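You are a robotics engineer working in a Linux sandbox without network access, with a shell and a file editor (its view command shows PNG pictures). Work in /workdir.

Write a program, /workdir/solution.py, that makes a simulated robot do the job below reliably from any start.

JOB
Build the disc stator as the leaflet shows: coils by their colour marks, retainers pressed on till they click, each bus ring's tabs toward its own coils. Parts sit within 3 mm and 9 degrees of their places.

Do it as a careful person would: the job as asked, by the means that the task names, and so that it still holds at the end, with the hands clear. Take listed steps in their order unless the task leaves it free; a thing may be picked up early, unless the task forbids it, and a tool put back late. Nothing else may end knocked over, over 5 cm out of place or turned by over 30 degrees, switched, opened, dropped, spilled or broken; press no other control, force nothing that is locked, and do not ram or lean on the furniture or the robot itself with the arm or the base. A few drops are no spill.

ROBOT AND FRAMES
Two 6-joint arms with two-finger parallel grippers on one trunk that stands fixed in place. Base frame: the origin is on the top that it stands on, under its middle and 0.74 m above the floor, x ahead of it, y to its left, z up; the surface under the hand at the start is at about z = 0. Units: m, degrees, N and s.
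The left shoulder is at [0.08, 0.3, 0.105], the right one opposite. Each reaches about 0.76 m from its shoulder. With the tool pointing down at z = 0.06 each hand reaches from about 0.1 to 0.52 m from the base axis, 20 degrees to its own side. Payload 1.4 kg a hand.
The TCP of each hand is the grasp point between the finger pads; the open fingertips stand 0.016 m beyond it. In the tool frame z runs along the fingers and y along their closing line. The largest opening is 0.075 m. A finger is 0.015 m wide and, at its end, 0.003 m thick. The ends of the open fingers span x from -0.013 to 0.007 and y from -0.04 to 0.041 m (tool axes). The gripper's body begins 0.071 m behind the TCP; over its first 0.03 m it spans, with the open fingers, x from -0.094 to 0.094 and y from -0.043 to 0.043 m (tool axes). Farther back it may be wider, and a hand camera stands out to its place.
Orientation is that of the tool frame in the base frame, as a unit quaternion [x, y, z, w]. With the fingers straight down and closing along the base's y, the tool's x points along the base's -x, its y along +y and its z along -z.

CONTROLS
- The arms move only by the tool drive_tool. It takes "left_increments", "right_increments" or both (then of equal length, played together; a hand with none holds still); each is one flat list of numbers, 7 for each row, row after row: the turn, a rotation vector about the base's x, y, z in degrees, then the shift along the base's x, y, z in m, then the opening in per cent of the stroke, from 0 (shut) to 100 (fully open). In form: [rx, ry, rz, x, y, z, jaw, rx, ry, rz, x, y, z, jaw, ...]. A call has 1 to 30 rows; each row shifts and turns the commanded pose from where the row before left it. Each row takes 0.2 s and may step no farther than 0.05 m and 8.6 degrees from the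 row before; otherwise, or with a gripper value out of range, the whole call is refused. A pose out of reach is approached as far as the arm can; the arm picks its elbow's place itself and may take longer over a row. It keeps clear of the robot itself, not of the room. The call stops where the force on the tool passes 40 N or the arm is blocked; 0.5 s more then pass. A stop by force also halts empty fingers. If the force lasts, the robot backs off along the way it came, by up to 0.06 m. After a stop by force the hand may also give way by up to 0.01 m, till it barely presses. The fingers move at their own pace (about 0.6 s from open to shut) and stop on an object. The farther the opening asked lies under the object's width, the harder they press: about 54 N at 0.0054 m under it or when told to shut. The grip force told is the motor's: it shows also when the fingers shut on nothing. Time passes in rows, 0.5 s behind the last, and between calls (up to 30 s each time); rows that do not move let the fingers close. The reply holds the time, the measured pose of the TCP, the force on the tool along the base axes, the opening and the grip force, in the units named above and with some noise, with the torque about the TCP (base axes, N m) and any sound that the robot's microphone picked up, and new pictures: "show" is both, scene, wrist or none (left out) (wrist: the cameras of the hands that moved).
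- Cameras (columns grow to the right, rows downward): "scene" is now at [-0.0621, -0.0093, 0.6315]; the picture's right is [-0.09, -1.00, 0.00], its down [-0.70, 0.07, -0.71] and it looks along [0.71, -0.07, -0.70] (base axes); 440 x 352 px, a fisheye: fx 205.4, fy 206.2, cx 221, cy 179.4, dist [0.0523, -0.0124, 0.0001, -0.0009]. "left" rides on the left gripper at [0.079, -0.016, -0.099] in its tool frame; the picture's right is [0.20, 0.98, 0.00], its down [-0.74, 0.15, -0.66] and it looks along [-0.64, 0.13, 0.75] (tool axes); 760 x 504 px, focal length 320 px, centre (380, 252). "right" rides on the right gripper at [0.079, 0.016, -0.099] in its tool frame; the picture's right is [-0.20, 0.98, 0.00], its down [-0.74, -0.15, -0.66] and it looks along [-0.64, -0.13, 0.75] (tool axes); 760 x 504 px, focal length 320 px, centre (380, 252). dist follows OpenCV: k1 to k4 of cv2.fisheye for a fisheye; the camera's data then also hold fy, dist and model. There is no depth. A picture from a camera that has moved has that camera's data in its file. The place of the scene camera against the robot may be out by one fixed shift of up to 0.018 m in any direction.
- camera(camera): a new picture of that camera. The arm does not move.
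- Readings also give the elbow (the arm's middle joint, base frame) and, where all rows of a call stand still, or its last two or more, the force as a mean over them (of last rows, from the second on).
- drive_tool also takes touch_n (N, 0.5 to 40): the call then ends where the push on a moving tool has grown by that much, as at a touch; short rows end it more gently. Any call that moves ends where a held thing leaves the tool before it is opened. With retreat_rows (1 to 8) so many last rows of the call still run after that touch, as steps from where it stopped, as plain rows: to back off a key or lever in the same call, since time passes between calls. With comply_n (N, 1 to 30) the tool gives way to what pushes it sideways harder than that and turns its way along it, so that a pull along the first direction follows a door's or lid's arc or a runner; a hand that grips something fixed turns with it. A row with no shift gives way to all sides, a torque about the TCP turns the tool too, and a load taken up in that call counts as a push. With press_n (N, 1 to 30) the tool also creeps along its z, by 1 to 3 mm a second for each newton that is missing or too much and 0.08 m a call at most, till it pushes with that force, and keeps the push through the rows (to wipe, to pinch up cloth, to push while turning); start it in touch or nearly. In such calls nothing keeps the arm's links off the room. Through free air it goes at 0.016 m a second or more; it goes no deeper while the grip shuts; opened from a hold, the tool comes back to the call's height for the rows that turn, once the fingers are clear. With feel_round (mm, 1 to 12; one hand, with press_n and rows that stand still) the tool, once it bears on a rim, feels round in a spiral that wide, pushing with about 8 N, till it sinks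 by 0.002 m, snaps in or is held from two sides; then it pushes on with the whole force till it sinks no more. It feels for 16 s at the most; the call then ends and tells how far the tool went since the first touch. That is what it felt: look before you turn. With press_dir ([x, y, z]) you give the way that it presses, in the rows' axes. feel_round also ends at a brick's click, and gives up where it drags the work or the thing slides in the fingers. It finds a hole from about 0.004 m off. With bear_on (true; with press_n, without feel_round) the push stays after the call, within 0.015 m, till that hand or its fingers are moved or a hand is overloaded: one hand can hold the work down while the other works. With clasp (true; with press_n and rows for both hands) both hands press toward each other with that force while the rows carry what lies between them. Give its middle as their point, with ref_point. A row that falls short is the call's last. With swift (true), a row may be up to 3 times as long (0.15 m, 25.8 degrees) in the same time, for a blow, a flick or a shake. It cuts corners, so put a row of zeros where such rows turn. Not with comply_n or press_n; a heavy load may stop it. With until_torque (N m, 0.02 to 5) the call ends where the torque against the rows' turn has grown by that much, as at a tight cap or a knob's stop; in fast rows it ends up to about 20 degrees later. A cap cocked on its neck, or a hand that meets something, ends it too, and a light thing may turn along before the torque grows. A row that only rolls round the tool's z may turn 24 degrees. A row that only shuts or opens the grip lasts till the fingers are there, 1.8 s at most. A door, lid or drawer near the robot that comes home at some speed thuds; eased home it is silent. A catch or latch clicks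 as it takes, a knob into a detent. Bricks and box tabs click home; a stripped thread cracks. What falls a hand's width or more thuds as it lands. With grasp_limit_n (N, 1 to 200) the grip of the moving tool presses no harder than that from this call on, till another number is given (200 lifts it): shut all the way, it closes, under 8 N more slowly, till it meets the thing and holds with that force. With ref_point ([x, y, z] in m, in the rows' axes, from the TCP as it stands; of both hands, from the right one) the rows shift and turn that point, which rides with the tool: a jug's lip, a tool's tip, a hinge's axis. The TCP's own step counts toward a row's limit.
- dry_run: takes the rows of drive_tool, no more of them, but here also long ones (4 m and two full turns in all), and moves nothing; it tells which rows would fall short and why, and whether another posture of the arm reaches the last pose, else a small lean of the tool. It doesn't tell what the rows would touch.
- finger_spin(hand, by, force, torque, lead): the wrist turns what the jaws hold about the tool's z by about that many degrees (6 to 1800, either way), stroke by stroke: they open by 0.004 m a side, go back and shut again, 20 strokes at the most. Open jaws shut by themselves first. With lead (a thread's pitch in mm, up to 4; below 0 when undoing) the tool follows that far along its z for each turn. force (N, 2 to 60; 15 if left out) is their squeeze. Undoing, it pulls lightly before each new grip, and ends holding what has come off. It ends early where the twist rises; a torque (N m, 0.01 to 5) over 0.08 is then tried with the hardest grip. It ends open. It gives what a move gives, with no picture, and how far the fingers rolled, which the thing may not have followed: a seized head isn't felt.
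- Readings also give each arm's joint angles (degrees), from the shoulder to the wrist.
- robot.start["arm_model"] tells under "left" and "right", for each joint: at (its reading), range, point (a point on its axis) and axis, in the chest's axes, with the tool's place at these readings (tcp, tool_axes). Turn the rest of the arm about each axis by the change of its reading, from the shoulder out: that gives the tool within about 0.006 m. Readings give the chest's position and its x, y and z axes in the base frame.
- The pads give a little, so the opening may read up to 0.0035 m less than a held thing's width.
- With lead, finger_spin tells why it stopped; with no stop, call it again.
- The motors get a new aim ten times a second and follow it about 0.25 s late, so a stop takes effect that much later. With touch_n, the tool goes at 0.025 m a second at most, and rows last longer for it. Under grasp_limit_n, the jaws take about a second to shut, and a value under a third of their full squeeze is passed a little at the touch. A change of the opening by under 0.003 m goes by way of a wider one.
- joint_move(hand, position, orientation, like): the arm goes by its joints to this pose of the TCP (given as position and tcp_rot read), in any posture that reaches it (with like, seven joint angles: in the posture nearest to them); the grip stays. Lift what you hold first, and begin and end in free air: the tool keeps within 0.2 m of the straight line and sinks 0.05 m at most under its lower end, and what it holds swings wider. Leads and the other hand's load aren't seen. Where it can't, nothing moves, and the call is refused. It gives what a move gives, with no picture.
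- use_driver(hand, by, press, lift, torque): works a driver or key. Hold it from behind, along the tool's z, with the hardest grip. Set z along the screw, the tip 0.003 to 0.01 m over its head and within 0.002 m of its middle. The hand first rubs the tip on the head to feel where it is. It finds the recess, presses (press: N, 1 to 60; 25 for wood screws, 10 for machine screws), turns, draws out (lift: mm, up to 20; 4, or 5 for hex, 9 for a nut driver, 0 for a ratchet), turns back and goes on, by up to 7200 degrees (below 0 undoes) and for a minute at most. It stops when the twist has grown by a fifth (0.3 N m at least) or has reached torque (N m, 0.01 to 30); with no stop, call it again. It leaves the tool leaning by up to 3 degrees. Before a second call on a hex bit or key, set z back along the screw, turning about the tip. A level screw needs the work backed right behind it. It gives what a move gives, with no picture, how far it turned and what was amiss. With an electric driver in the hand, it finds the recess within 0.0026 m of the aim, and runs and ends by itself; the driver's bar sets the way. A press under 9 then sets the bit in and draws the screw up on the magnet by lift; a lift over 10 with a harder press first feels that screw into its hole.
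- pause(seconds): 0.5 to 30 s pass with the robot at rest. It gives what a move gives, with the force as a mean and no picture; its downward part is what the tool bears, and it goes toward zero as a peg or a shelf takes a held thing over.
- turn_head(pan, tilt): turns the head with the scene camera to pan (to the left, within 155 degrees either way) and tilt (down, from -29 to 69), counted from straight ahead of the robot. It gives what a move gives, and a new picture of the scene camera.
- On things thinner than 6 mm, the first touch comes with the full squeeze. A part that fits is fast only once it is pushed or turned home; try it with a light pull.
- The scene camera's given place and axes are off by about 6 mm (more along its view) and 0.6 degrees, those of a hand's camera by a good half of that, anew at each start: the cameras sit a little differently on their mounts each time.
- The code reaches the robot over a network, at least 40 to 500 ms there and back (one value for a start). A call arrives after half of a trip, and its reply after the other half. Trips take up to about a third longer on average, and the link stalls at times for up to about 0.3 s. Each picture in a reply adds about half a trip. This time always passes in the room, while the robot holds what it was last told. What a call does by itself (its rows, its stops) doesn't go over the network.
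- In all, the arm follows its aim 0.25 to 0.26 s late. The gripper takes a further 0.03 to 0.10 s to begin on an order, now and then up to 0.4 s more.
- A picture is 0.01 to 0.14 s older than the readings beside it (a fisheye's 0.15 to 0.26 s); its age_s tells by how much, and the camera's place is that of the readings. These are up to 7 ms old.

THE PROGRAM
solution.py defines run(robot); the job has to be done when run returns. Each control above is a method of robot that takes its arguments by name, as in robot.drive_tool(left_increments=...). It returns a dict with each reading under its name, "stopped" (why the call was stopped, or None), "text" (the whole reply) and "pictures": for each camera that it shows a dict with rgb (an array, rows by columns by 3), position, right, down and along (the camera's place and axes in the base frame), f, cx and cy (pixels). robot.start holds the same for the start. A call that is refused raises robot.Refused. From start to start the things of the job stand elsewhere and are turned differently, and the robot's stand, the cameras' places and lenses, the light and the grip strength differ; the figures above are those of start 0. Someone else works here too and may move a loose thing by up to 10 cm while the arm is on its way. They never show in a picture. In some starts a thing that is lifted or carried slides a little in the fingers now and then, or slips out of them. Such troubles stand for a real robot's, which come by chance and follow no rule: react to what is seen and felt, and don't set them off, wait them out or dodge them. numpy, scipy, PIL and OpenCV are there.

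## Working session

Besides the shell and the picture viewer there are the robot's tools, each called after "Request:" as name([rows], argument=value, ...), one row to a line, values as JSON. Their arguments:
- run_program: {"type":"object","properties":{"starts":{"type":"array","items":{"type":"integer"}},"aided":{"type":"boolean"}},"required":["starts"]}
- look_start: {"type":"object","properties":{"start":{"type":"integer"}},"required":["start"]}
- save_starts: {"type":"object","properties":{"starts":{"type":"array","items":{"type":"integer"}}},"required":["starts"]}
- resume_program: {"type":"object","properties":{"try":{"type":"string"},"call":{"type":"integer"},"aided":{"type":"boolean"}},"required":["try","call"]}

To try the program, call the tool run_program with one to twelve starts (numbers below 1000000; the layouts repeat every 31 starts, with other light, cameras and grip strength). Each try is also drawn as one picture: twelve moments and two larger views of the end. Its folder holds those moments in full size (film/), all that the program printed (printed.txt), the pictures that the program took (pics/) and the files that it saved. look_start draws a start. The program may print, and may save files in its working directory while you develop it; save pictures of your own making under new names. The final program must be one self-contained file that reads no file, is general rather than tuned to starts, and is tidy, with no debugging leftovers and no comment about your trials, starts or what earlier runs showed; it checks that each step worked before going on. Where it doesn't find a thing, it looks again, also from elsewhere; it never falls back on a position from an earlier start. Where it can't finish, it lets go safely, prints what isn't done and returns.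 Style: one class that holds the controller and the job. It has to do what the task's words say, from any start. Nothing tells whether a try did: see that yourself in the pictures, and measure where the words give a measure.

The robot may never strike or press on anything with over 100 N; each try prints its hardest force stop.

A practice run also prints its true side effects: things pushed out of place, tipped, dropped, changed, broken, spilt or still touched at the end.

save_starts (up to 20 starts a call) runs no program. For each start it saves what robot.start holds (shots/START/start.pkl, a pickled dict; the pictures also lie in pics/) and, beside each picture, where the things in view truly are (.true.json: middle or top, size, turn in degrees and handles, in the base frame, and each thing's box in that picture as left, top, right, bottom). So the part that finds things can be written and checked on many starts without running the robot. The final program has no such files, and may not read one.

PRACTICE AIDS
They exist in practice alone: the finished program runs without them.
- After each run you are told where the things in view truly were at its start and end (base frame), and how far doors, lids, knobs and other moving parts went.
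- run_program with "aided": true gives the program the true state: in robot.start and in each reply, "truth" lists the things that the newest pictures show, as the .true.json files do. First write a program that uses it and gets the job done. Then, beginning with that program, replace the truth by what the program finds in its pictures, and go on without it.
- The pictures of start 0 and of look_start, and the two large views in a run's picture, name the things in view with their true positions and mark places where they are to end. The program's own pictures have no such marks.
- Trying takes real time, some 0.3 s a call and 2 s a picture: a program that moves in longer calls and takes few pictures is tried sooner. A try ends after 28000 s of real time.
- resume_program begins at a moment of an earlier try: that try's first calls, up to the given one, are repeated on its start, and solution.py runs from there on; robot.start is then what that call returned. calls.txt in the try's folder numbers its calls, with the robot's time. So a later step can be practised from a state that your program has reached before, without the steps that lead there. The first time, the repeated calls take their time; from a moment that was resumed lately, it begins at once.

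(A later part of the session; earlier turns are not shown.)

Request:
run_program(starts=[12,13,10,11,15,16])

```text
start 12: the program ran to its end; ended at 787 s after 421 calls; force stops 0; side effects: none; picture: runs/018_start12/film.png
truly, at the start (base frame, m): red coil middle [0.154, 0.195, 0.016], turned 20.0 degrees; yellow coil middle [0.342, 0.285, 0.016], turned 85.0 degrees; blue coil middle [0.334, 0.519, 0.016], turned -140.0 degrees; blue coil middle [0.449, 0.322, 0.016], turned 0.0 degrees; red coil middle [0.385, 0.414, 0.016], turned 145.0 degrees; yellow coil middle [0.446, 0.502, 0.016], turned 6.0 degrees; red bus ring middle [0.616, -0.147, 0.004], turned 116.0 degrees; yellow bus ring middle [0.436, -0.247, 0.004], turned -173.0 degrees; blue bus ring middle [0.245, -0.223, 0.004], turned -18.0 degrees; coil retainer middle [0.169, 0.066, 0.006], turned 67.0 degrees; coil retainer middle [0.264, -0.147, 0.006], turned -153.0 degrees; coil retainer middle [0.455, 0.108, 0.006], turned -43.0 degrees; coil retainer middle [0.299, -0.068, 0.006], turned 88.0 degrees; coil retainer middle [0.383, -0.033, 0.006], turned 49.0 degrees; coil retainer middle [0.438, -0.147, 0.006], turned 5.0 degrees; stator yoke middle [0.32, 0.13, 0.034], turned -90.0 degrees
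truly, at the end (base frame, m): red coil middle [0.321, 0.079, 0.026], turned -90.0 degrees; yellow coil middle [0.276, 0.156, 0.026], turned 150.0 degrees; blue coil middle [0.364, 0.155, 0.026], turned 30.0 degrees; blue coil middle [0.276, 0.104, 0.026], turned -150.0 degrees; red coil middle [0.32, 0.181, 0.026], turned 90.0 degrees; yellow coil middle [0.365, 0.105, 0.026], turned -30.0 degrees; red bus ring middle [0.32, 0.13, 0.041], turned -90.0 degrees; yellow bus ring middle [0.32, 0.13, 0.049], turned -30.0 degrees; blue bus ring middle [0.32, 0.13, 0.057], turned 30.0 degrees; coil retainer middle [0.32, 0.181, 0.04], turned 67.0 degrees; coil retainer middle [0.364, 0.105, 0.04], turned -2.0 degrees; coil retainer middle [0.276, 0.105, 0.04], turned -74.0 degrees; coil retainer middle [0.276, 0.156, 0.04], turned 20.0 degrees; coil retainer middle [0.32, 0.079, 0.04], turned -104.0 degrees; coil retainer middle [0.364, 0.156, 0.04], turned 106.0 degrees; stator yoke middle [0.32, 0.13, 0.034], turned -90.0 degrees
#109 Planning afresh for a yellow coil: it is no longer as it lay.
#296 Planning afresh for a retainer: there is no room for the fingers.
#421 The stator is built.
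#421 cpu 48 real 1068

start 13: the program ran to its end; ended at 664 s after 463 calls; force stops 0; side effects: none; picture: runs/018_start13/film.png
truly, at the start (base frame, m): red coil middle [0.359, 0.441, 0.016], turned 136.0 degrees; yellow coil middle [0.139, 0.447, 0.016], turned 30.0 degrees; blue coil middle [0.374, 0.669, 0.016], turned -99.0 degrees; blue coil middle [0.473, 0.46, 0.016], turned 151.0 degrees; red coil middle [0.303, 0.532, 0.016], turned 176.0 degrees; yellow coil middle [0.562, 0.652, 0.016], turned -89.0 degrees; red bus ring middle [0.424, -0.06, 0.004], turned -139.0 degrees; yellow bus ring middle [0.479, -0.194, 0.004], turned 42.0 degrees; blue bus ring middle [0.276, -0.047, 0.004], turned 117.0 degrees; coil retainer middle [0.256, 0.154, 0.006], turned -117.0 degrees; coil retainer middle [0.272, 0.082, 0.006], turned 143.0 degrees; coil retainer middle [0.362, 0.101, 0.006], turned -160.0 degrees; coil retainer middle [0.339, 0.051, 0.006], turned 79.0 degrees; coil retainer middle [0.425, 0.126, 0.006], turned -151.0 degrees; coil retainer middle [0.443, 0.069, 0.006], turned -154.0 degrees; stator yoke middle [0.32, 0.28, 0.034], turned -90.0 degrees
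truly, at the end (base frame, m): red coil middle [0.32, 0.331, 0.026], turned 90.0 degrees; yellow coil middle [0.364, 0.255, 0.026], turned -30.0 degrees; blue coil middle [0.276, 0.254, 0.026], turned -150.0 degrees; blue coil middle [0.364, 0.305, 0.026], turned 30.0 degrees; red coil middle [0.321, 0.229, 0.026], turned -90.0 degrees; yellow coil middle [0.276, 0.305, 0.026], turned 150.0 degrees; red bus ring middle [0.32, 0.28, 0.041], turned -90.0 degrees; yellow bus ring middle [0.32, 0.28, 0.049], turned 150.0 degrees; blue bus ring middle [0.32, 0.28, 0.057], turned -150.0 degrees; coil retainer middle [0.32, 0.331, 0.04], turned 62.0 degrees; coil retainer middle [0.276, 0.305, 0.04], turned -155.0 degrees; coil retainer middle [0.276, 0.254, 0.04], turned -37.0 degrees; coil retainer middle [0.32, 0.229, 0.04], turned 81.0 degrees; coil retainer middle [0.364, 0.254, 0.04], turned -94.0 degrees; coil retainer middle [0.364, 0.305, 0.04], turned -30.0 degrees; stator yoke middle [0.32, 0.28, 0.034], turned -90.0 degrees
#332 Planning afresh for a retainer: it does not go onto its seat.
#354 Planning afresh for a red bus ring: the arm was held up on its way.
#360 Planning afresh for a red bus ring: the arm was held up on its way.
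#366 Planning afresh for a red bus ring: the arm was held up on its way.
#369 Planning afresh for a red bus ring: the arm was held up on its way.
#372 Planning afresh for a red bus ring: the arm was held up on its way.
#375 Planning afresh for a red bus ring: the arm was held up on its way.
#463 The stator is built.
#463 cpu 45 real 988

start 10: the program ran to its end; ended at 765 s after 453 calls; force stops 0; side effects: none; picture: runs/018_start10/film.png
truly, at the start (base frame, m): red coil middle [0.265, 0.265, 0.016], turned 37.0 degrees; yellow coil middle [0.319, 0.361, 0.016], turned -116.0 degrees; blue coil middle [0.129, 0.415, 0.016], turned -170.0 degrees; blue coil middle [0.429, 0.216, 0.016], turned -125.0 degrees; red coil middle [0.416, 0.328, 0.016], turned 174.0 degrees; yellow coil middle [0.386, 0.449, 0.016], turned 77.0 degrees; red bus ring middle [0.506, -0.272, 0.004], turned 48.0 degrees; yellow bus ring middle [0.345, -0.41, 0.004], turned -100.0 degrees; blue bus ring middle [0.285, -0.238, 0.004], turned -127.0 degrees; coil retainer middle [0.252, -0.058, 0.006], turned 65.0 degrees; coil retainer middle [0.186, -0.068, 0.006], turned -175.0 degrees; coil retainer middle [0.383, -0.052, 0.006], turned -11.0 degrees; coil retainer middle [0.237, -0.108, 0.006], turned 93.0 degrees; coil retainer middle [0.463, 0.072, 0.006], turned -18.0 degrees; coil retainer middle [0.377, -0.168, 0.006], turned -46.0 degrees; leaflet middle [0.607, 0.142, 0.133], turned -90.0 degrees
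truly, at the end (base frame, m): red coil middle [0.321, 0.131, 0.026], turned 90.0 degrees; yellow coil middle [0.276, 0.106, 0.026], turned 150.0 degrees; blue coil middle [0.365, 0.106, 0.026], turned 30.0 degrees; blue coil middle [0.276, 0.054, 0.026], turned -150.0 degrees; red coil middle [0.321, 0.029, 0.026], turned -90.0 degrees; yellow coil middle [0.364, 0.054, 0.026], turned -30.0 degrees; red bus ring middle [0.32, 0.08, 0.041], turned 90.0 degrees; yellow bus ring middle [0.32, 0.08, 0.049], turned -30.0 degrees; blue bus ring middle [0.32, 0.08, 0.057], turned -150.0 degrees; coil retainer middle [0.276, 0.106, 0.04], turned 125.0 degrees; coil retainer middle [0.32, 0.131, 0.04], turned -18.0 degrees; coil retainer middle [0.364, 0.055, 0.042], turned -106.0 degrees; coil retainer middle [0.276, 0.055, 0.04], turned -64.0 degrees; coil retainer middle [0.32, 0.029, 0.04], turned 9.0 degrees; coil retainer middle [0.364, 0.106, 0.04], turned -70.0 degrees; stator yoke middle [0.32, 0.08, 0.034], turned -90.0 degrees
#341 Planning afresh for a retainer: it slipped out of the fingers.
#404 Planning afresh for a yellow bus ring: the place is out of reach.
#404 Planning afresh for a yellow bus ring: the place is out of reach.
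#453 The stator is built.
#453 cpu 54 real 1070

start 11: the program ran to its end; ended at 629 s after 378 calls; force stops 0; side effects: none; picture: runs/018_start11/film.png
truly, at the start (base frame, m): red coil middle [0.231, 0.291, 0.016], turned -23.0 degrees; yellow coil middle [0.297, 0.355, 0.016], turned 16.0 degrees; blue coil middle [0.173, 0.46, 0.016], turned 72.0 degrees; blue coil middle [0.349, 0.279, 0.016], turned -75.0 degrees; red coil middle [0.391, 0.35, 0.016], turned 93.0 degrees; yellow coil middle [0.486, 0.44, 0.016], turned -147.0 degrees; red bus ring middle [0.447, -0.301, 0.004], turned -175.0 degrees; yellow bus ring middle [0.228, -0.364, 0.004], turned -47.0 degrees; blue bus ring middle [0.114, -0.149, 0.004], turned 10.0 degrees; coil retainer middle [0.238, -0.018, 0.006], turned 177.0 degrees; coil retainer middle [0.228, -0.091, 0.006], turned 133.0 degrees; coil retainer middle [0.32, -0.074, 0.006], turned 62.0 degrees; coil retainer middle [0.425, -0.127, 0.006], turned 35.0 degrees; coil retainer middle [0.424, -0.064, 0.006], turned 167.0 degrees; coil retainer middle [0.478, -0.11, 0.006], turned -76.0 degrees; leaflet middle [0.601, 0.162, 0.133], turned -86.0 degrees
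truly, at the end (base frame, m): red coil middle [0.271, 0.181, 0.026], turned 90.0 degrees; yellow coil middle [0.226, 0.156, 0.026], turned 150.0 degrees; blue coil middle [0.314, 0.156, 0.026], turned 30.0 degrees; blue coil middle [0.227, 0.104, 0.026], turned -150.0 degrees; red coil middle [0.27, 0.079, 0.026], turned -90.0 degrees; yellow coil middle [0.314, 0.105, 0.026], turned -29.0 degrees; red bus ring middle [0.27, 0.13, 0.041], turned -91.0 degrees; yellow bus ring middle [0.27, 0.13, 0.049], turned -31.0 degrees; blue bus ring middle [0.27, 0.13, 0.057], turned -151.0 degrees; coil retainer middle [0.27, 0.181, 0.04], turned -176.0 degrees; coil retainer middle [0.226, 0.155, 0.04], turned 80.0 degrees; coil retainer middle [0.226, 0.104, 0.04], turned 58.0 degrees; coil retainer middle [0.314, 0.155, 0.04], turned 125.0 degrees; coil retainer middle [0.27, 0.079, 0.04], turned 153.0 degrees; coil retainer middle [0.314, 0.104, 0.04], turned -49.0 degrees; stator yoke middle [0.27, 0.13, 0.034], turned -90.0 degrees
#69 Planning afresh for a red coil: it is no longer as it lay.
#81 Planning afresh for a red coil: it slipped out of the fingers.
#171 Planning afresh for a blue coil: it slipped out of the fingers.
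#378 The stator is built.
#378 cpu 47 real 892

start 15: the program ran to its end; ended at 642 s after 404 calls; force stops 0; side effects: none; picture: runs/018_start15/film.png
truly, at the start (base frame, m): red coil middle [0.227, 0.252, 0.016], turned -57.0 degrees; yellow coil middle [0.371, 0.328, 0.016], turned -112.0 degrees; blue coil middle [0.47, 0.169, 0.016], turned 120.0 degrees; red coil middle [0.415, 0.253, 0.016], turned 149.0 degrees; yellow coil middle [0.328, 0.41, 0.016], turned 65.0 degrees; red bus ring middle [0.409, -0.234, 0.004], turned 58.0 degrees; yellow bus ring middle [0.346, -0.353, 0.004], turned 175.0 degrees; blue bus ring middle [0.152, -0.212, 0.004], turned 112.0 degrees; coil retainer middle [0.197, -0.091, 0.006], turned -8.0 degrees; coil retainer middle [0.221, -0.151, 0.006], turned -70.0 degrees; coil retainer middle [0.248, -0.087, 0.006], turned -174.0 degrees; coil retainer middle [0.461, -0.023, 0.006], turned 169.0 degrees; coil retainer middle [0.42, -0.141, 0.006], turned -70.0 degrees; coil retainer middle [0.505, -0.188, 0.006], turned 8.0 degrees; stator yoke middle [0.32, 0.08, 0.034], turned -90.0 degrees; leaflet middle [0.647, 0.2, 0.133], turned -84.0 degrees
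truly, at the end (base frame, m): red coil middle [0.321, 0.029, 0.026], turned -90.0 degrees; yellow coil middle [0.364, 0.055, 0.026], turned -30.0 degrees; blue coil middle [0.365, 0.106, 0.026], turned 30.0 degrees; blue coil middle [0.277, 0.054, 0.026], turned -150.0 degrees; red coil middle [0.32, 0.132, 0.026], turned 90.0 degrees; yellow coil middle [0.277, 0.106, 0.026], turned 150.0 degrees; red bus ring middle [0.32, 0.08, 0.041], turned 89.0 degrees; yellow bus ring middle [0.32, 0.08, 0.049], turned 150.0 degrees; blue bus ring middle [0.32, 0.08, 0.057], turned -148.0 degrees; coil retainer middle [0.32, 0.131, 0.04], turned -99.0 degrees; coil retainer middle [0.276, 0.055, 0.04], turned 8.0 degrees; coil retainer middle [0.276, 0.106, 0.04], turned 110.0 degrees; coil retainer middle [0.364, 0.106, 0.04], turned 168.0 degrees; coil retainer middle [0.364, 0.055, 0.04], turned -25.0 degrees; coil retainer middle [0.32, 0.029, 0.04], turned 99.0 degrees; stator yoke middle [0.32, 0.08, 0.034], turned -90.0 degrees
#277 Planning afresh for a retainer: there is no room for the fingers.
#375 Planning afresh for a blue bus ring: the arm was held up on its way.
#404 The stator is built.
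#404 cpu 46 real 919

start 16: the program ran to its end; ended at 686 s after 429 calls; force stops 0; side effects: none; picture: runs/018_start16/film.png
truly, at the start (base frame, m): red coil middle [0.301, 0.41, 0.016], turned 167.0 degrees; yellow coil middle [0.367, 0.483, 0.016], turned -26.0 degrees; blue coil middle [0.27, 0.529, 0.016], turned -159.0 degrees; blue coil middle [0.383, 0.399, 0.016], turned 102.0 degrees; red coil middle [0.454, 0.359, 0.016], turned 180.0 degrees; yellow coil middle [0.46, 0.52, 0.016], turned -124.0 degrees; red bus ring middle [0.425, -0.225, 0.004], turned 20.0 degrees; yellow bus ring middle [0.458, -0.327, 0.004], turned -57.0 degrees; blue bus ring middle [0.295, -0.171, 0.004], turned 26.0 degrees; coil retainer middle [0.116, 0.061, 0.006], turned 7.0 degrees; coil retainer middle [0.168, -0.008, 0.006], turned -5.0 degrees; coil retainer middle [0.316, 0.034, 0.006], turned -35.0 degrees; coil retainer middle [0.224, 0.003, 0.006], turned 3.0 degrees; coil retainer middle [0.386, -0.038, 0.006], turned 171.0 degrees; stator yoke middle [0.32, 0.18, 0.034], turned -90.0 degrees; leaflet middle [0.627, 0.131, 0.133], turned -97.0 degrees
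truly, at the end (base frame, m): red coil middle [0.32, 0.231, 0.026], turned 90.0 degrees; yellow coil middle [0.276, 0.205, 0.026], turned 150.0 degrees; blue coil middle [0.365, 0.205, 0.026], turned 30.0 degrees; blue coil middle [0.276, 0.155, 0.026], turned -150.0 degrees; red coil middle [0.321, 0.129, 0.026], turned -90.0 degrees; yellow coil middle [0.364, 0.155, 0.026], turned -30.0 degrees; red bus ring middle [0.32, 0.18, 0.041], turned 90.0 degrees; yellow bus ring middle [0.32, 0.18, 0.049], turned 150.0 degrees; blue bus ring middle [0.32, 0.18, 0.057], turned -150.0 degrees; coil retainer middle [0.32, 0.231, 0.04], turned 156.0 degrees; coil retainer middle [0.276, 0.206, 0.04], turned 56.0 degrees; coil retainer middle [0.32, 0.129, 0.04], turned -59.0 degrees; coil retainer middle [0.276, 0.155, 0.04], turned -64.0 degrees; coil retainer middle [0.364, 0.155, 0.04], turned -62.0 degrees; coil retainer middle [0.364, 0.206, 0.04], turned -69.0 degrees; stator yoke middle [0.32, 0.18, 0.034], turned -90.0 degrees
#67 Planning afresh for a red coil: it is no longer as it lay.
#153 Planning afresh for a blue coil: it slipped out of the fingers.
#338 Planning afresh for a red bus ring: it slipped out of the fingers.
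#429 The stator is built.
#429 cpu 45 real 970
```

```bash
cd /workdir; grep -n "475\|473\|474" runs/018_start13/dbg.txt | head -5 | cut -c1-200; echo; awk '/^#30[0-9] t=/,/^#39[0-9] t=/' runs/018_start13/dbg.txt | cut -c1-250 | head -130
```

```text
347:  #401 refind [ 470.9 -192.8    2.7   42.8    0.3] tool [ 473.8 -196.4   62.  -138.3  168.2] cpu 0.1
```

```bash
cd /workdir; grep -E "insert|CHECK|touch_n': (6|12|20)" runs/018_start10/dbg.txt | cut -c1-170 | sed -n 19,45p; awk '/^#39[0-9] t=/,/^#42[0-9] t=/' runs/018_start10/dbg.txt | cut -c1-250 | head -40; grep -B8 -A6 "no room" runs/018_start1[25]/dbg.txt -h | cut -c1-200;  grep -B8 -A6 "held up" runs/018_start15/dbg.txt -h | cut -c1-250
```

```text
#219 insert left seat [51.2  0.  40.2 75.   0. ] held [ -0.2   1.3  12.2  90.1 179.2]
  #232 {'touch_n': 6} F [0.9, -0.6, -0.1] z 0.0512 w 0.0271 heard: snap | stopped in row 7 (left hand): TOUCH
  #235 CHECK True 0.93 86 [-0.21  0.07  0.39  0.06 -0.72  0.13]
#245 insert left seat [ 25.6  44.3  40.2 -30.    0. ] held [ -0.4   1.3  14.6  90.2 179.6]
  #250 {'touch_n': 6} F [-2.8, 2.2, -2.1] z 0.0541 w 0.027 heard: snap | stopped in row 7 (left hand): TOUCH
  #253 CHECK True 0.95 100 [ 0.12  0.14 -0.24 -0.28  0.64  0.14]
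#263 insert left seat [-25.6  44.3  40.2 120.    0. ] held [  2.8   0.3  15.9  -0.3 179.3]
  #271 {'touch_n': 6} F [-1.3, 0.1, -3.6] z 0.0554 w 0.0269 heard: snap | stopped in row 7 (left hand): TOUCH
  #274 CHECK True 0.83 87 [ 0.31  0.05  0.43 -0.11  0.38  0.16]
#284 insert left seat [-51.2   0.   40.2 -60.    0. ] held [  1.1   2.6  12.1  59.7 179. ]
  #289 {'touch_n': 6} F [-0.2, 1.0, 2.7] z 0.0542 w 0.0269 heard: snap | stopped in row 7 (left hand): TOUCH
  #292 CHECK True 0.96 89 [-0.19 -0.18  0.84 -0.2  -0.89  0.09]
#302 insert left seat [-25.6 -44.3  40.2 180.    0. ] held [  -1.3   -2.7   12.7 -120.7  179.7]
  #311 {'touch_n': 6} F [-0.3, 0.9, 0.2] z 0.0537 w 0.0268 stopped in row 7 (left hand): TOUCH
  #313 {'touch_n': 12} F [-1.2, 0.8, -0.5] z 0.0525 w 0.0268 stopped in row 4 (left hand): TOUCH
  #314 {'touch_n': 20} F [1.8, -1.0, 3.3] z 0.0525 w 0.0268 stopped in row 7 (left hand): TOUCH
  #321 {'touch_n': 6} F [-0.5, 1.3, 0.3] z 0.0542 w 0.0268 stopped in row 7 (left hand): TOUCH
  #323 {'touch_n': 12} F [-2.7, 2.3, 0.9] z 0.0531 w 0.0268 stopped in row 5 (left hand): TOUCH
  #324 {'touch_n': 20} F [-0.9, 0.6, 0.9] z 0.0522 w 0.0268 stopped in row 7 (left hand): TOUCH
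  #328 CHECK True 0.96 89 [-0.04 -0.08  1.03 -0.06 -1.01  0.17]
#339 insert right seat [  25.6  -44.3   40.2 -165.     0. ] held [ -0.2  -3.2  14.7 -89.9 155.5]
#355 insert left seat [ 25.6 -44.3  40.2 -45.    0. ] held [  3.8   0.2  12.   -0.5 179.5]
  #364 {'touch_n': 6} F [-1.4, 0.5, 0.4] z 0.0541 w 0.0269 stopped in row 7 (left hand): TOUCH
  #366 {'touch_n': 12} F [-0.9, 0.3, 1.1] z 0.053 w 0.0269 stopped in row 4 (left hand): TOUCH
  #367 {'touch_n': 20} F [-1.2, -0.1, 2.4] z 0.0528 w 0.0269 heard: snap | stopped in row 6 (left hand): TOUCH
  #370 CHECK True 0.74 78 [ 0.13  0.    0.2   0.   -0.01 -0.12]
#379 insert right seat [ 0.  0. 41.  0.  0.] held [ -3.5   0.1  15.4 180.  167.3]
#396 t=665.9 choose right yellow bus ring [ 339.6 -416.2   -1.1   80.9    1.5] pitch -1 w 0.044 cost 8.3 cpu 0.3
  #398 refind [ 341.4 -414.8    3.4   79.8    1.7] tool [ 337.4 -418.9   58.8 -126.7  179.7] cpu 0.1
  #401 refind [ 341.4 -413.7    3.7   79.9    1.7] tool [ 340.7 -415.4   19.1 -127.1  178.2] cpu 0.1
  #404 held [ 0.21  0.01 -0.48  0.02  0.72 -0.47] 0.92 121 w 0.0426 
#404 insert right seat [   0.    0.   49. -120.    0.] held [ -2.    0.8  15.3 153.3 179.4]
Planning afresh for a yellow bus ring: the place is out of reach.
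#404 insert right seat [   0.    0.   49. -120.    0.] held [ -2.    0.8  15.3 153.3 179.4]
Planning afresh for a yellow bus ring: the place is out of reach.
#404 set down
  spot [140.   10.    4.  102.2   0. ] -> [140.   10.    4.  102.2   0. ] pitch 1 cost 3.1 cpu 0.7
  #406 held [ 0.1  -0.05 -0.3   0.18  0.17  0.31] 0.95 124 w 0.0426 
  #408 {'touch_n': 4} F [-0.6, -1.0, 0.2] z 0.0244 w 0.0426 stopped in row 9 (right hand): TOUCH
#412 t=695.7 choose left yellow bus ring [139.7   9.6   7.6 101.9   0.4] pitch -0 w 0.044 cost 3.1 cpu 0.1
  #415 refind [141.3   9.2   9.1 101.7   0.8] tool [139.9  10.5  58.8 102.  179.6] cpu 0.1
  #418 refind [141.4   9.2   8.7 102.    1.1] tool [141.5  10.2  26.2 102.  178.7] cpu 0.1
  #420 refind [141.3   9.1   8.7 102.    1. ] tool [141.6  10.4  22.3 101.7 179.2] cpu 0.1
  #423 held [ 0.15  0.04  0.03  0.44 -0.16 -0.31] 0.98 127 w 0.0425 
#423 insert left seat [ 0.  0. 49. 60.  0.] held [  1.2   0.   13.8  -0.1 179.6]
  #425 held [ 0.13 -0.01  0.17  0.16 -0.31 -0.26] 0.89 116 w 0.0425 
     #425 yoke [322.5  77.8  -0.3  89.4   0.1] 0.88 656/1.00 84 ERR [-1.07  1.07 36.76  0.16 -0.08 -0.53]  cpu 0.1
  #427 held [ 0.12 -0.02  0.11 -0.13 -0.05  0.06] 0.85 111 w 0.0425 
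     #427 yoke [322.8  78.3   0.4  89.5   0.3] 0.86 649/1.00 87 ERR [-0.11  0.31 24.39 -0.02 -0.46  0.03]  cpu 0.1
  #428 {'touch_n': 6} F [0.0, 0.4, 0.5] z 0.0638 w 0.0425 stopped in row 11 (left hand): TOUCH
  #429 held [ 0.45  0.19  0.79  0.23 -0.17  0.44] 0.77 101 w 0.0425 
     #429 yoke [322.4  78.3   0.4  89.5   0.2] 0.83 654/1.00 110 ERR [ 1.13  0.38  1.84  0.12 -0.68  0.51]  cpu 0.1
  #432 CHECK True 0.91 110 [ 0.95  0.26  2.02  0.11 -0.19  0.37]
Fitted a yellow bus ring.
#432 t=728.7 choose right blue bus ring [ 283.  -241.8   -0.5   52.2    1.5] pitch 10 w 0.044 cost 5.9 cpu 0.2
  #435 refind [ 283.5 -242.2    2.2   52.8    0.6] tool [ 280.8 -242.5   59.9 -127.6  168.5] cpu 0.1
  #438 refind [ 283.3 -241.6    2.1   52.9    0.9] tool [ 282.6 -243.8   18.7 -126.7  168.8] cpu 0.1
  #441 held [ 0.27 -0.15 -0.17 -0.04  0.05 -0.34] 0.90 118 w 0.0425 
#441 insert right seat [  0.   0.  57. -60.   0.] held [  -3.     0.1   16.6 -179.6  167.7]
  #443 held [ 0.06 -0.04 -0.07 -0.05  0.07  0.07] 0.87 114 w 0.0425 
     #443 yoke [322.5  78.4  -0.2  89.4   0.3] 0.84 675/1.00 77 ERR [-0.35 -0.33 28.31  0.07  0.81  0.38]  cpu 0.1
  #445 held [-0.01  0.04  0.03 -0.03 -0.04 -0.08] 0.88 115 w 0.0425 
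     #445 yoke [321.8  79.2   0.5  89.5   0.3] 0.83 651/1.00 72 ERR [-0.89 -0.74 15.2  -0.08  0.11 -0.25]  cpu 0.1
  #447 held [-0.    0.   -0.02  0.1   0.01 -0.04] 0.90 118 w 0.0425 
     #447 yoke [322.   79.4   0.6  89.5   0.3] 0.83 640/1.00 72 ERR [-0.15 -0.73 16.11 -0.02 -0.05 -0.25]  cpu 0.1
  #448 {'touch_n': 6} F [-1.0, -2.0, -1.7] z 0.0757 w 0.0425 stopped in row 10 (right hand): TOUCH
  #449 held [ 0.1  -0.   -0.14  0.07 -0.08  0.12] 0.75 98 w 0.0425 
  #288 held [ 0.05  0.01  0.08 -0.01  0.01  0.  ] 0.99 69 w 0.0267 
     #288 yoke [324.5 128.    1.1  89.9   0.6] 0.85 402/1.00 39 ERR [-1.29 -0.41 -1.13 -0.32  0.58  0.18]  cpu 0.1
  #289 {'touch_n': 12} F [-1.9, 1.3, 1.5] z 0.0522 w 0.0267 stopped in row 5 (left hand): TOUCH
  #290 {'touch_n': 20} F [-1.5, 0.7, 0.5] z 0.0512 w 0.0267 heard: snap | stopped in row 6 (left hand): TOUCH
  #293 CHECK True 0.92 86 [ 0.17 -0.08 -0.23 -0.33 -0.71  0.05]
Fitted a retainer.
#293 t=540.4 choose right retainer [ 447.5 -149.7    9.1   -0.4    0.8] pitch 23 w 0.028 cost 7.0 cpu 0.7
  #296 refind [ 437.8 -147.8    1.9    2.2    0.3] tool [ 447.7 -154.    62.8  -90.9  156.3] cpu 0.2
Planning afresh for a retainer: there is no room for the fingers.
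#296 t=550.8 choose right retainer [ 437.8 -147.8    1.9    2.2    0.3] pitch 24 w 0.028 cost 7.0 cpu 0.8
  #298 refind [ 441.8 -150.6    3.6    2.6    0.9] tool [ 435.4 -142.1   58.7  123.1  156. ] cpu 0.1
  #301 refind [ 441.8 -151.7    2.9    2.7    1.2] tool [ 439.7 -147.7   18.4  122.6  155.3] cpu 0.1
  #304 held [ 0.12 -0.81  0.9  -0.08  0.3  -0.  ] 0.88 71 w 0.0265 
#304 insert right seat [ 25.6 -44.3  40.2  15.    0. ] held [ -1.5   3.4  14.8 119.9 156.2]
  #306 held [ 0.1  -0.12 -0.11  0.04  0.03  0.01] 0.96 77 w 0.0265 
--
  #271 held [ 0.08 -0.14 -0.13 -0.09  0.03 -0.02] 0.93 71 w 0.0267 
     #271 yoke [320.4  78.6  -0.9  90.2   0.3] 0.86 353/0.96 27 ERR [ 0.24 -0.64  9.31  0.12  0.04 -0.06]  cpu 0.1
  #272 {'touch_n': 6} F [1.2, 0.5, -0.4] z 0.0573 w 0.0267 heard: snap | stopped in row 7 (right hand): TOUCH
  #275 CHECK True 0.91 82 [ 0.06 -0.25  0.37 -0.   -0.25  0.06]
Fitted a retainer.
#275 t=438.6 choose right retainer [ 504.  -195.5    2.3   -0.4    0.8] pitch 24 w 0.028 cost 5.4 cpu 1.5
    #277 notice cpu 1.2 +retainer[593.4 -28.1  11.5   0.5   0.5]
  #277 refind [ 500.  -189.1    1.3   -0.3    0.4] tool [ 503.6 -201.6   58.1  -90.7  156.5] cpu 1.2
Planning afresh for a retainer: there is no room for the fingers.
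#277 t=445.9 choose left retainer [456.1 -27.5   1.3   0.6   0.6] pitch -14 w 0.028 cost 4.4 cpu 1.6
  #281 refind [462.7 -24.    9.6   0.2   1.2] tool [455.4 -27.3  63.5  30.7 165.2] cpu 0.2
  #284 refind [461.5 -24.4   8.4   0.7   0.7] tool [461.4 -24.7  25.   29.9 166.3] cpu 0.6
  #287 held [ 0.56  0.11 -0.02  0.08 -0.14  0.02] 0.86 62 w 0.0266 
#287 insert left seat [ 25.6 -44.3  40.2 -90.    0. ] held [ -0.3   0.   15.9  29.2 165.5]
  #289 held [ 0.05 -0.05 -0.03  0.   -0.04 -0.06] 0.85 60 w 0.0266 
     #369 yoke [320.3  77.5  -0.1  90.    0.3] 0.83 621/1.00 95 ERR [ 0.64 -0.22 23.89  0.13 -0.17  0.07]  cpu 0.1
  #370 {'touch_n': 6} F [-2.2, -1.8, -0.3] z 0.0686 w 0.0426 stopped in row 11 (right hand): TOUCH
  #371 held [-0.02  0.03  0.06 -0.04 -0.04  0.25] 0.78 104 w 0.0426 
     #371 yoke [320.2  76.9  -0.7  89.9   0.3] 0.77 621/0.99 121 ERR [-0.09  0.51  1.32  0.24  0.01  0.33]  cpu 0.1
  #374 CHECK True 0.90 110 [ 0.22 -0.49  1.41  0.11  0.01 -0.17]
Fitted a yellow bus ring.
#374 t=595.8 choose right blue bus ring [ 148.1 -216.3    4.   112.5    1. ] pitch 12 w 0.044 cost 7.9 cpu 0.3
  #375 {} F [1.0, -0.8, -0.9] z 0.091 w 0.0744 stops so far: 1 | stopped in row 13 (right hand): the arm was blocked (arm near the robot's body); the commanded pose is now the measured one
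Planning afresh for a blue bus ring: the arm was held up on its way.
#375 t=599.6 choose right blue bus ring [ 148.1 -216.3    4.   112.5    1. ] pitch 24 w 0.044 cost 9.9 cpu 0.4
  #376 {} F [-0.3, 0.1, -0.4] z 0.0778 w 0.0744 right hand out of reach, approached as far as the arm can: row 9 (row 9: the arm would meet the robot's body; short by 0.006 m and 0.0 degrees) | stops so far: 1
  #377 {} F [0.5, 0.5, 1.6] z 0.0724 w 0.0744 right hand out of reach, approached as far as the arm can: row 9 (row 9: the arm would meet the robot's body; short by 0.011 m and 0.0 degrees) | stops so far: 1
  #378 refind [ 151.3 -214.7    5.   112.4    0.7] tool [ 146.2 -212.8   72.   139.5  156.1] cpu 0.1
  #379 {} F [0.4, 0.7, 0.0] z 0.0714 w 0.0556 right hand out of reach, approached as far as the arm can: row 2 (row 2: the arm would meet the robot's body; short by 0.004 m and 0.0 degrees) | stops so far: 1
  #380 {'touch_n': 10} F [0.2, 0.2, 1.0] z 0.0263 w 0.0556 right hand out of reach, approached as far as the arm can: row 8 (row 8: the arm would meet the robot's body; short by 0.003 m and 0.0 degrees) | stops so far: 1
```

```bash
cd /workdir; n=$(grep -n "does not go onto" runs/018_start13/dbg.txt | cut -d: -f1); sed -n "$((n-48)),$((n+72))p" runs/018_start13/dbg.txt | grep -v " held \[.*\] 0\.[89]" | cut -c1-260
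```

```text
     #283 yoke [311.2 281.1   0.3  90.6   0.2] 0.74 363/1.00 55 ERR [ 1.2   0.57 20.37 -0.13  0.07  0.47]  cpu 0.1
     #285 yoke [310.2 281.2   0.5  90.6   0.1] 0.78 366/1.00 44 ERR [ 1.26  0.44  9.72 -0.36 -0.05  0.42]  cpu 0.1
     #287 yoke [310.3 280.9   0.5  90.6   0.1] 0.78 365/1.00 44 ERR [ 0.31  0.43  9.4  -0.34 -0.1  -0.06]  cpu 0.1
  #288 {'touch_n': 6} F [-1.8, 0.0, -1.3] z 0.054 w 0.0265 heard: snap | stopped in row 7 (left hand): TOUCH
  #291 CHECK True 0.98 91 [ 0.03  0.01 -0.16 -0.19 -0.27  0.12]
Fitted a retainer.
#291 t=431.5 choose left retainer [437.7  68.9   8.3  -3.8   1.3] pitch 1 w 0.028 cost 0.8 cpu 0.1
  #293 refind [440.5  69.2   9.9  -3.9   1. ] tool [436.8  70.2  62.4  86.2 179.8] cpu 0.2
  #296 refind [438.1  69.3   9.4  -3.6   0.9] tool [440.2  71.1  26.5  86.  178.9] cpu 0.2
  #298 refind [437.9  68.7   9.2  -3.2   1.3] tool [438.7  71.5  23.   86.  179.2] cpu 0.2
#301 insert left seat [ 25.6 -44.3  40.2  30.    0. ] held [ -0.1   2.6  12.3  89.2 179.4]
     #303 yoke [310.7 280.3  -0.   90.7   0. ] 0.79 429/1.00 48 ERR [ 1.71  2.4  20.05 -0.25  0.03 -0.19]  cpu 0.1
     #305 yoke [310.2 280.2   0.1  90.5   0.1] 0.80 415/1.00 43 ERR [-0.19 -0.52  9.93 -0.08 -0.25  0.27]  cpu 0.1
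  #306 {'touch_n': 6} F [-1.1, -0.5, 0.1] z 0.0524 w 0.0267 stopped in row 7 (left hand): TOUCH
     #307 yoke [309.6 279.3   0.3  90.4   0.3] 0.81 405/1.00 33 ERR [-0.03 -0.79 -0.49 -0.38 -0.59  0.33]  cpu 0.1
  #308 {'touch_n': 12} F [-1.2, 0.9, 3.4] z 0.0522 w 0.0267 stopped in row 5 (left hand): TOUCH
  #309 {'touch_n': 20} F [-2.7, 1.1, 1.8] z 0.0521 w 0.0268 stopped in row 6 (left hand): TOUCH
  #310 {'touch_n': 10} F [1.3, 0.5, 0.0] z 0.0655 w 0.0268 heard: pop
     #311 yoke [310.1 279.8   0.6  90.4   0.1] 0.80 408/0.93 41 ERR [-0.97 -2.09 11.31 -0.5  -0.54  0.09]  cpu 0.1
     #313 yoke [310.2 280.7   0.6  90.7   0.1] 0.81 427/1.00 46 ERR [-0.17  2.4  10.95 -0.01 -0.24  0.15]  cpu 0.1
     #315 yoke [310.3 280.8   0.4  90.7   0.1] 0.81 421/1.00 47 ERR [-0.75 -0.38 10.71 -0.11  0.05  0.02]  cpu 0.1
     #317 yoke [310.2 281.1   0.3  90.7   0.1] 0.79 414/1.00 45 ERR [ 0.29 -0.64  9.64 -0.08 -0.05  0.  ]  cpu 0.1
  #318 {'touch_n': 6} F [-2.1, -0.6, 0.0] z 0.0525 w 0.0268 stopped in row 7 (left hand): TOUCH
     #319 yoke [309.9 280.6   0.1  90.6   0.3] 0.80 399/0.97 33 ERR [ 0.65 -0.41 -0.33 -0.25 -0.35  0.02]  cpu 0.0
  #320 {'touch_n': 12} F [-1.6, -0.7, 1.3] z 0.0523 w 0.0268 heard: pop | stopped in row 5 (left hand): TOUCH
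  #321 {'touch_n': 20} F [-1.6, 0.1, 2.0] z 0.0522 w 0.0268 stopped in row 6 (left hand): TOUCH
     #323 yoke [309.8 280.2   1.1  90.5   0.1] 0.80 417/1.00 47 ERR [-0.   -1.39 10.33 -0.15 -0.01  0.19]  cpu 0.1
     #325 yoke [310.3 280.9   0.5  90.6   0.1] 0.79 412/1.00 45 ERR [ 0.19  1.13 11.13  0.04  0.17 -0.02]  cpu 0.1
     #327 yoke [310.  280.6   0.4  90.6   0.1] 0.79 416/1.00 47 ERR [-0.34 -0.02 11.35  0.05  0.24  0.01]  cpu 0.1
  #328 {'touch_n': 6} F [-0.3, -1.3, 0.7] z 0.0526 w 0.0268 stopped in row 8 (left hand): TOUCH
     #329 yoke [309.7 280.5  -0.1  90.6   0.2] 0.79 393/0.97 32 ERR [ 0.28 -0.75 -0.7  -0.33 -0.04 -0.05]  cpu 0.1
  #330 {'touch_n': 12} F [-1.9, -1.2, 1.3] z 0.0525 w 0.0268 stopped in row 4 (left hand): TOUCH
  #331 {'touch_n': 20} F [-2.3, -1.4, 2.8] z 0.0522 w 0.0268 stopped in row 6 (left hand): TOUCH
Planning afresh for a retainer: it does not go onto its seat.
#332 insert left seat [ 25.6 -44.3  40.2  30.    0. ] held [ -0.1   2.2  12.3  89.2 178.3]
     #334 yoke [310.7 280.8   0.1  90.6   0.1] 0.80 436/1.00 51 ERR [ 0.11  2.11 23.48  0.07  0.23 -0.08]  cpu 0.0
     #336 yoke [310.1 281.1   0.2  90.6   0. ] 0.78 401/1.00 41 ERR [ 0.27 -0.08  6.55  0.11  0.07  0.1 ]  cpu 0.1
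     #338 yoke [310.2 280.9   0.7  90.6   0.1] 0.80 418/1.00 47 ERR [-0.05 -0.71  9.69  0.03  0.11  0.07]  cpu 0.1
  #339 {'touch_n': 6} F [0.0, -1.0, 0.3] z 0.0528 w 0.0268 stopped in row 7 (left hand): TOUCH
     #340 yoke [309.7 280.5   0.2  90.6   0.2] 0.79 397/0.97 34 ERR [ 0.48 -0.32 -0.34 -0.1  -0.17  0.08]  cpu 0.1
  #341 {'touch_n': 12} F [-1.7, 0.3, 1.1] z 0.0524 w 0.0268 heard: pop | stopped in row 4 (left hand): TOUCH
  #342 {'touch_n': 20} F [0.2, -0.1, 2.5] z 0.052 w 0.0268 stopped in row 6 (left hand): TOUCH
     #344 yoke [309.8 280.3   1.   90.5   0.1] 0.80 417/1.00 47 ERR [-0.01 -1.2  10.5  -0.2   0.08  0.11]  cpu 0.0
     #346 yoke [310.3 280.1   0.4  90.5   0.1] 0.78 409/1.00 47 ERR [ 0.49  0.35 11.52 -0.21  0.1   0.1 ]  cpu 0.1
  #347 {'touch_n': 6} F [-1.3, -0.4, 0.0] z 0.0525 w 0.0268 heard: snap | stopped in row 8 (left hand): TOUCH
  #350 CHECK True 0.99 92 [ 0.01  0.05 -0.09  0.   -0.37  0.06]
Fitted a retainer.
#350 t=502.2 choose left red bus ring [420.2 -61.9   9.3  41.3   1. ] pitch 0 w 0.044 cost 3.8 cpu 0.3
  #353 {} F [-3.0, 3.6, -1.5] z 0.0531 w 0.0749 left hand out of reach, approached as far as the arm can: row 14 (row 14: joint 4 at its end (1 is at the shoulder); short by 0.007 m and 0.0 degrees)
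  #354 {} F [0.9, -1.6, -0.9] z 0.0571 w 0.0749 left hand out of reach, approached as far as the arm can: row 1 (row 1: joint 4 at its end (1 is at the shoulder); short by 0.008 m and 0.0 degrees)
Planning afresh for a red bus ring: the arm was held up on its way.
#354 t=514.5 choose left red bus ring [420.2 -61.9   9.3  41.3   1. ] pitch -1 w 0.044 cost 4.3 cpu 0.3
  #355 {} F [-1.2, 2.5, -2.9] z 0.0623 w 0.0749 left hand out of reach, approached as far as the arm can: row 1 (row 1: joint 4 at its end (1 is at the shoulder); short by 0.008 m and 0.0 degrees)
  #356 {} F [-2.6, 4.0, -3.1] z 0.0642 w 0.0749 left hand out of reach, approached as far as the arm can: row 1 (row 1: joint 4 at its end (1 is at the shoulder); short by 0.004 m and 4.0 degrees)
  #357 {} F [-0.1, 1.0, -2.1] z 0.0664 w 0.0749 left hand out of reach, approached as far as the arm can: row 1 (row 1: joint 4 at its end (1 is at the shoulder); short by 0.007 m and 0.0 degrees)
  #358 {} F [-4.3, 2.9, -2.5] z 0.0697 w 0.0749 left hand out of reach, approached as far as the arm can: row 1 (row 1: joint 4 at its end (1 is at the shoulder); short by 0.004 m and 4.0 degrees)
  #359 {} F [-0.2, 1.6, -2.2] z 0.0718 w 0.0749 left hand out of reach, approached as far as the arm can: row 1 (row 1: joint 4 at its end (1 is at the shoulder); short by 0.007 m and 0.0 degrees)
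  #360 {} F [-2.5, 2.0, -1.7] z 0.0725 w 0.0749 left hand out of reach, approached as far as the arm can: row 1 (row 1: joint 4 at its end (1 is at the shoulder); short by 0.005 m and 4.0 degrees)
Planning afresh for a red bus ring: the arm was held up on its way.
#360 t=519.6 choose left red bus ring [420.2 -61.9   9.3  41.3   1. ] pitch -16 w 0.044 cost 5.7 cpu 0.3
  #361 {} F [1.7, -2.3, -1.4] z 0.0759 w 0.0749 left hand out of reach, approached as far as the arm can: row 1 (row 1: joint 4 at its end (1 is at the shoulder); short by 0.008 m and 0.0 degrees)
  #362 {} F [-3.1, 3.8, -2.5] z 0.0792 w 0.0749 left hand out of reach, approached as far as the arm can: row 1 (row 1: joint 4 at its end (1 is at the shoulder); short by 0.005 m and 6.0 degrees)
  #363 {} F [1.8, -1.8, -1.2] z 0.0815 w 0.0749 left hand out of reach, approached as far as the arm can: row 1 (row 1: joint 4 at its end (1 is at the shoulder); short by 0.008 m and 0.0 degrees)
  #364 {} F [-2.8, 3.9, -3.4] z 0.0835 w 0.0749 left hand out of reach, approached as far as the arm can: row 1 (row 1: joint 4 at its end (1 is at the shoulder); short by 0.005 m and 6.0 degrees)
  #365 {} F [0.5, -1.0, -0.8] z 0.0862 w 0.0749 left hand out of reach, approached as far as the arm can: row 1 (row 1: joint 4 at its end (1 is at the shoulder); short by 0.008 m and 0.0 degrees)
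  #366 {} F [-3.4, 3.9, -2.7] z 0.0884 w 0.0749 left hand out of reach, approached as far as the arm can: row 1 (row 1: joint 4 at its end (1 is at the shoulder); short by 0.005 m and 6.0 degrees)
Planning afresh for a red bus ring: the arm was held up on its way.
#366 t=524.7 choose left red bus ring [420.2 -61.9   9.3  41.3   1. ] pitch -15 w 0.044 cost 6.4 cpu 0.3
  #367 {} F [1.4, -1.9, -1.4] z 0.0907 w 0.0749 left hand out of reach, approached as far as the arm can: row 1 (row 1: joint 4 at its end (1 is at the shoulder); short by 0.008 m and 0.0 degrees)
  #368 {} F [1.0, -2.0, 0.0] z 0.0931 w 0.0749 left hand out of reach, approached as far as the arm can: row 1 (row 1: joint 4 at its end (1 is at the shoulder); short by 0.01 m and 0.0 degrees)
  #369 {} F [-1.2, 0.3, -2.2] z 0.0964 w 0.0749 left hand out of reach, approached as far as the arm can: row 1 (row 1: joint 4 at its end (1 is at the shoulder); short by 0.008 m and 0.0 degrees)
Planning afresh for a red bus ring: the arm was held up on its way.
#369 t=527.4 choose left red bus ring [420.2 -61.9   9.3  41.3   1. ] pitch 13 w 0.044 cost 7.2 cpu 0.3
  #370 {} F [-0.1, -1.7, -0.3] z 0.1002 w 0.0749 left hand out of reach, approached as far as the arm can: row 1 (row 1: joint 4 at its end (1 is at the shoulder); short by 0.009 m and 0.0 degrees)
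  #371 {} F [-3.7, 2.7, -2.4] z 0.1159 w 0.0749 left hand out of reach, approached as far as the arm can: row 9 (row 9: joint 4 at its end (1 is at the shoulder); short by 0.008 m and 0.0 degrees)
  #372 {} F [-3.9, 2.9, -2.3] z 0.1009 w 0.0749 left hand out of reach, approached as far as the arm can: row 7 (row 7: joint 4 at its end (1 is at the shoulder); short by 0.01 m and 0.0 degrees)
Planning afresh for a red bus ring: the arm was held up on its way.
#372 t=533.1 choose left red bus ring [420.2 -61.9   9.3  41.3   1. ] pitch 25 w 0.044 cost 7.2 cpu 0.4
  #373 {} F [-1.1, 0.7, -2.5] z 0.1008 w 0.0749 left hand out of reach, approached as far as the arm can: row 1 (row 1: joint 4 at its end (1 is at the shoulder); short by 0.009 m and 0.0 degrees)
  #374 {} F [0.4, -1.4, -1.0] z 0.1041 w 0.0749 left hand out of reach, approached as far as the arm can: row 1 (row 1: joint 4 at its end (1 is at the shoulder); short by 0.008 m and 0.0 degrees)
Planning afresh for a red bus ring: the arm was held up on its way.
#375 t=537.9 choose left red bus ring [420.2 -61.9   9.3  41.3   1. ] pitch 24 w 0.044 cost 7.2 cpu 0.4
  #377 refind [421.6 -63.5  13.   41.7   1.6] tool [ 415.2  -61.6   59.7 -165.6  156.4] cpu 0.2
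  #380 refind [418.8 -62.1  12.   41.9   1.6] tool [ 418.7  -63.4   30.1 -164.5  155.2] cpu 0.1
  #382 refind [418.9 -61.9  12.1  41.9   1.6] tool [ 416.5  -61.8   26.1 -164.6  155.8] cpu 0.1
#385 insert left seat [ 0.  0. 41.  0.  0.] held [ -1.8   0.9  14.7 152.9 156. ]
     #387 yoke [312.3 280.6  -0.1  90.9   0.4] 0.79 440/1.00 36 ERR [ 0.34  2.41 40.68  1.02 -0.12 -0.71]  cpu 0.1
     #389 yoke [312.1 280.3  -0.3  90.8   0.3] 0.76 426/1.00 35 ERR [ 1.1   0.84 34.31 -0.18  0.    0.41]  cpu 0.1
     #391 yoke [312.  279.9  -0.1  90.7   0.3] 0.76 435/1.00 37 ERR [ 0.65  0.78 32.64 -0.05  0.06  0.75]  cpu 0.1
     #393 yoke [311.9 279.9  -0.   90.7   0.4] 0.78 440/1.00 36 ERR [ 0.31 -0.66 33.6  -0.13 -0.11 -0.46]  cpu 0.1
  #394 {'touch_n': 6} F [-1.5, 0.7, 2.1] z 0.063 w 0.0428 stopped in row 15 (left hand): TOUCH
  #395 held [-0.46  0.13  0.26  0.07  0.29  0.47] 0.63 84 w 0.0428 
     #395 yoke [310.2 280.8   0.2  90.8   0.2] 0.77 492/1.00 78 ERR [-0.78  0.03  0.73  0.28  0.45 -0.21]  cpu 0.1
  #398 CHECK True 0.90 84 [-0.23 -0.21  0.51 -0.07 -0.06 -0.54]
Fitted a red bus ring.
```

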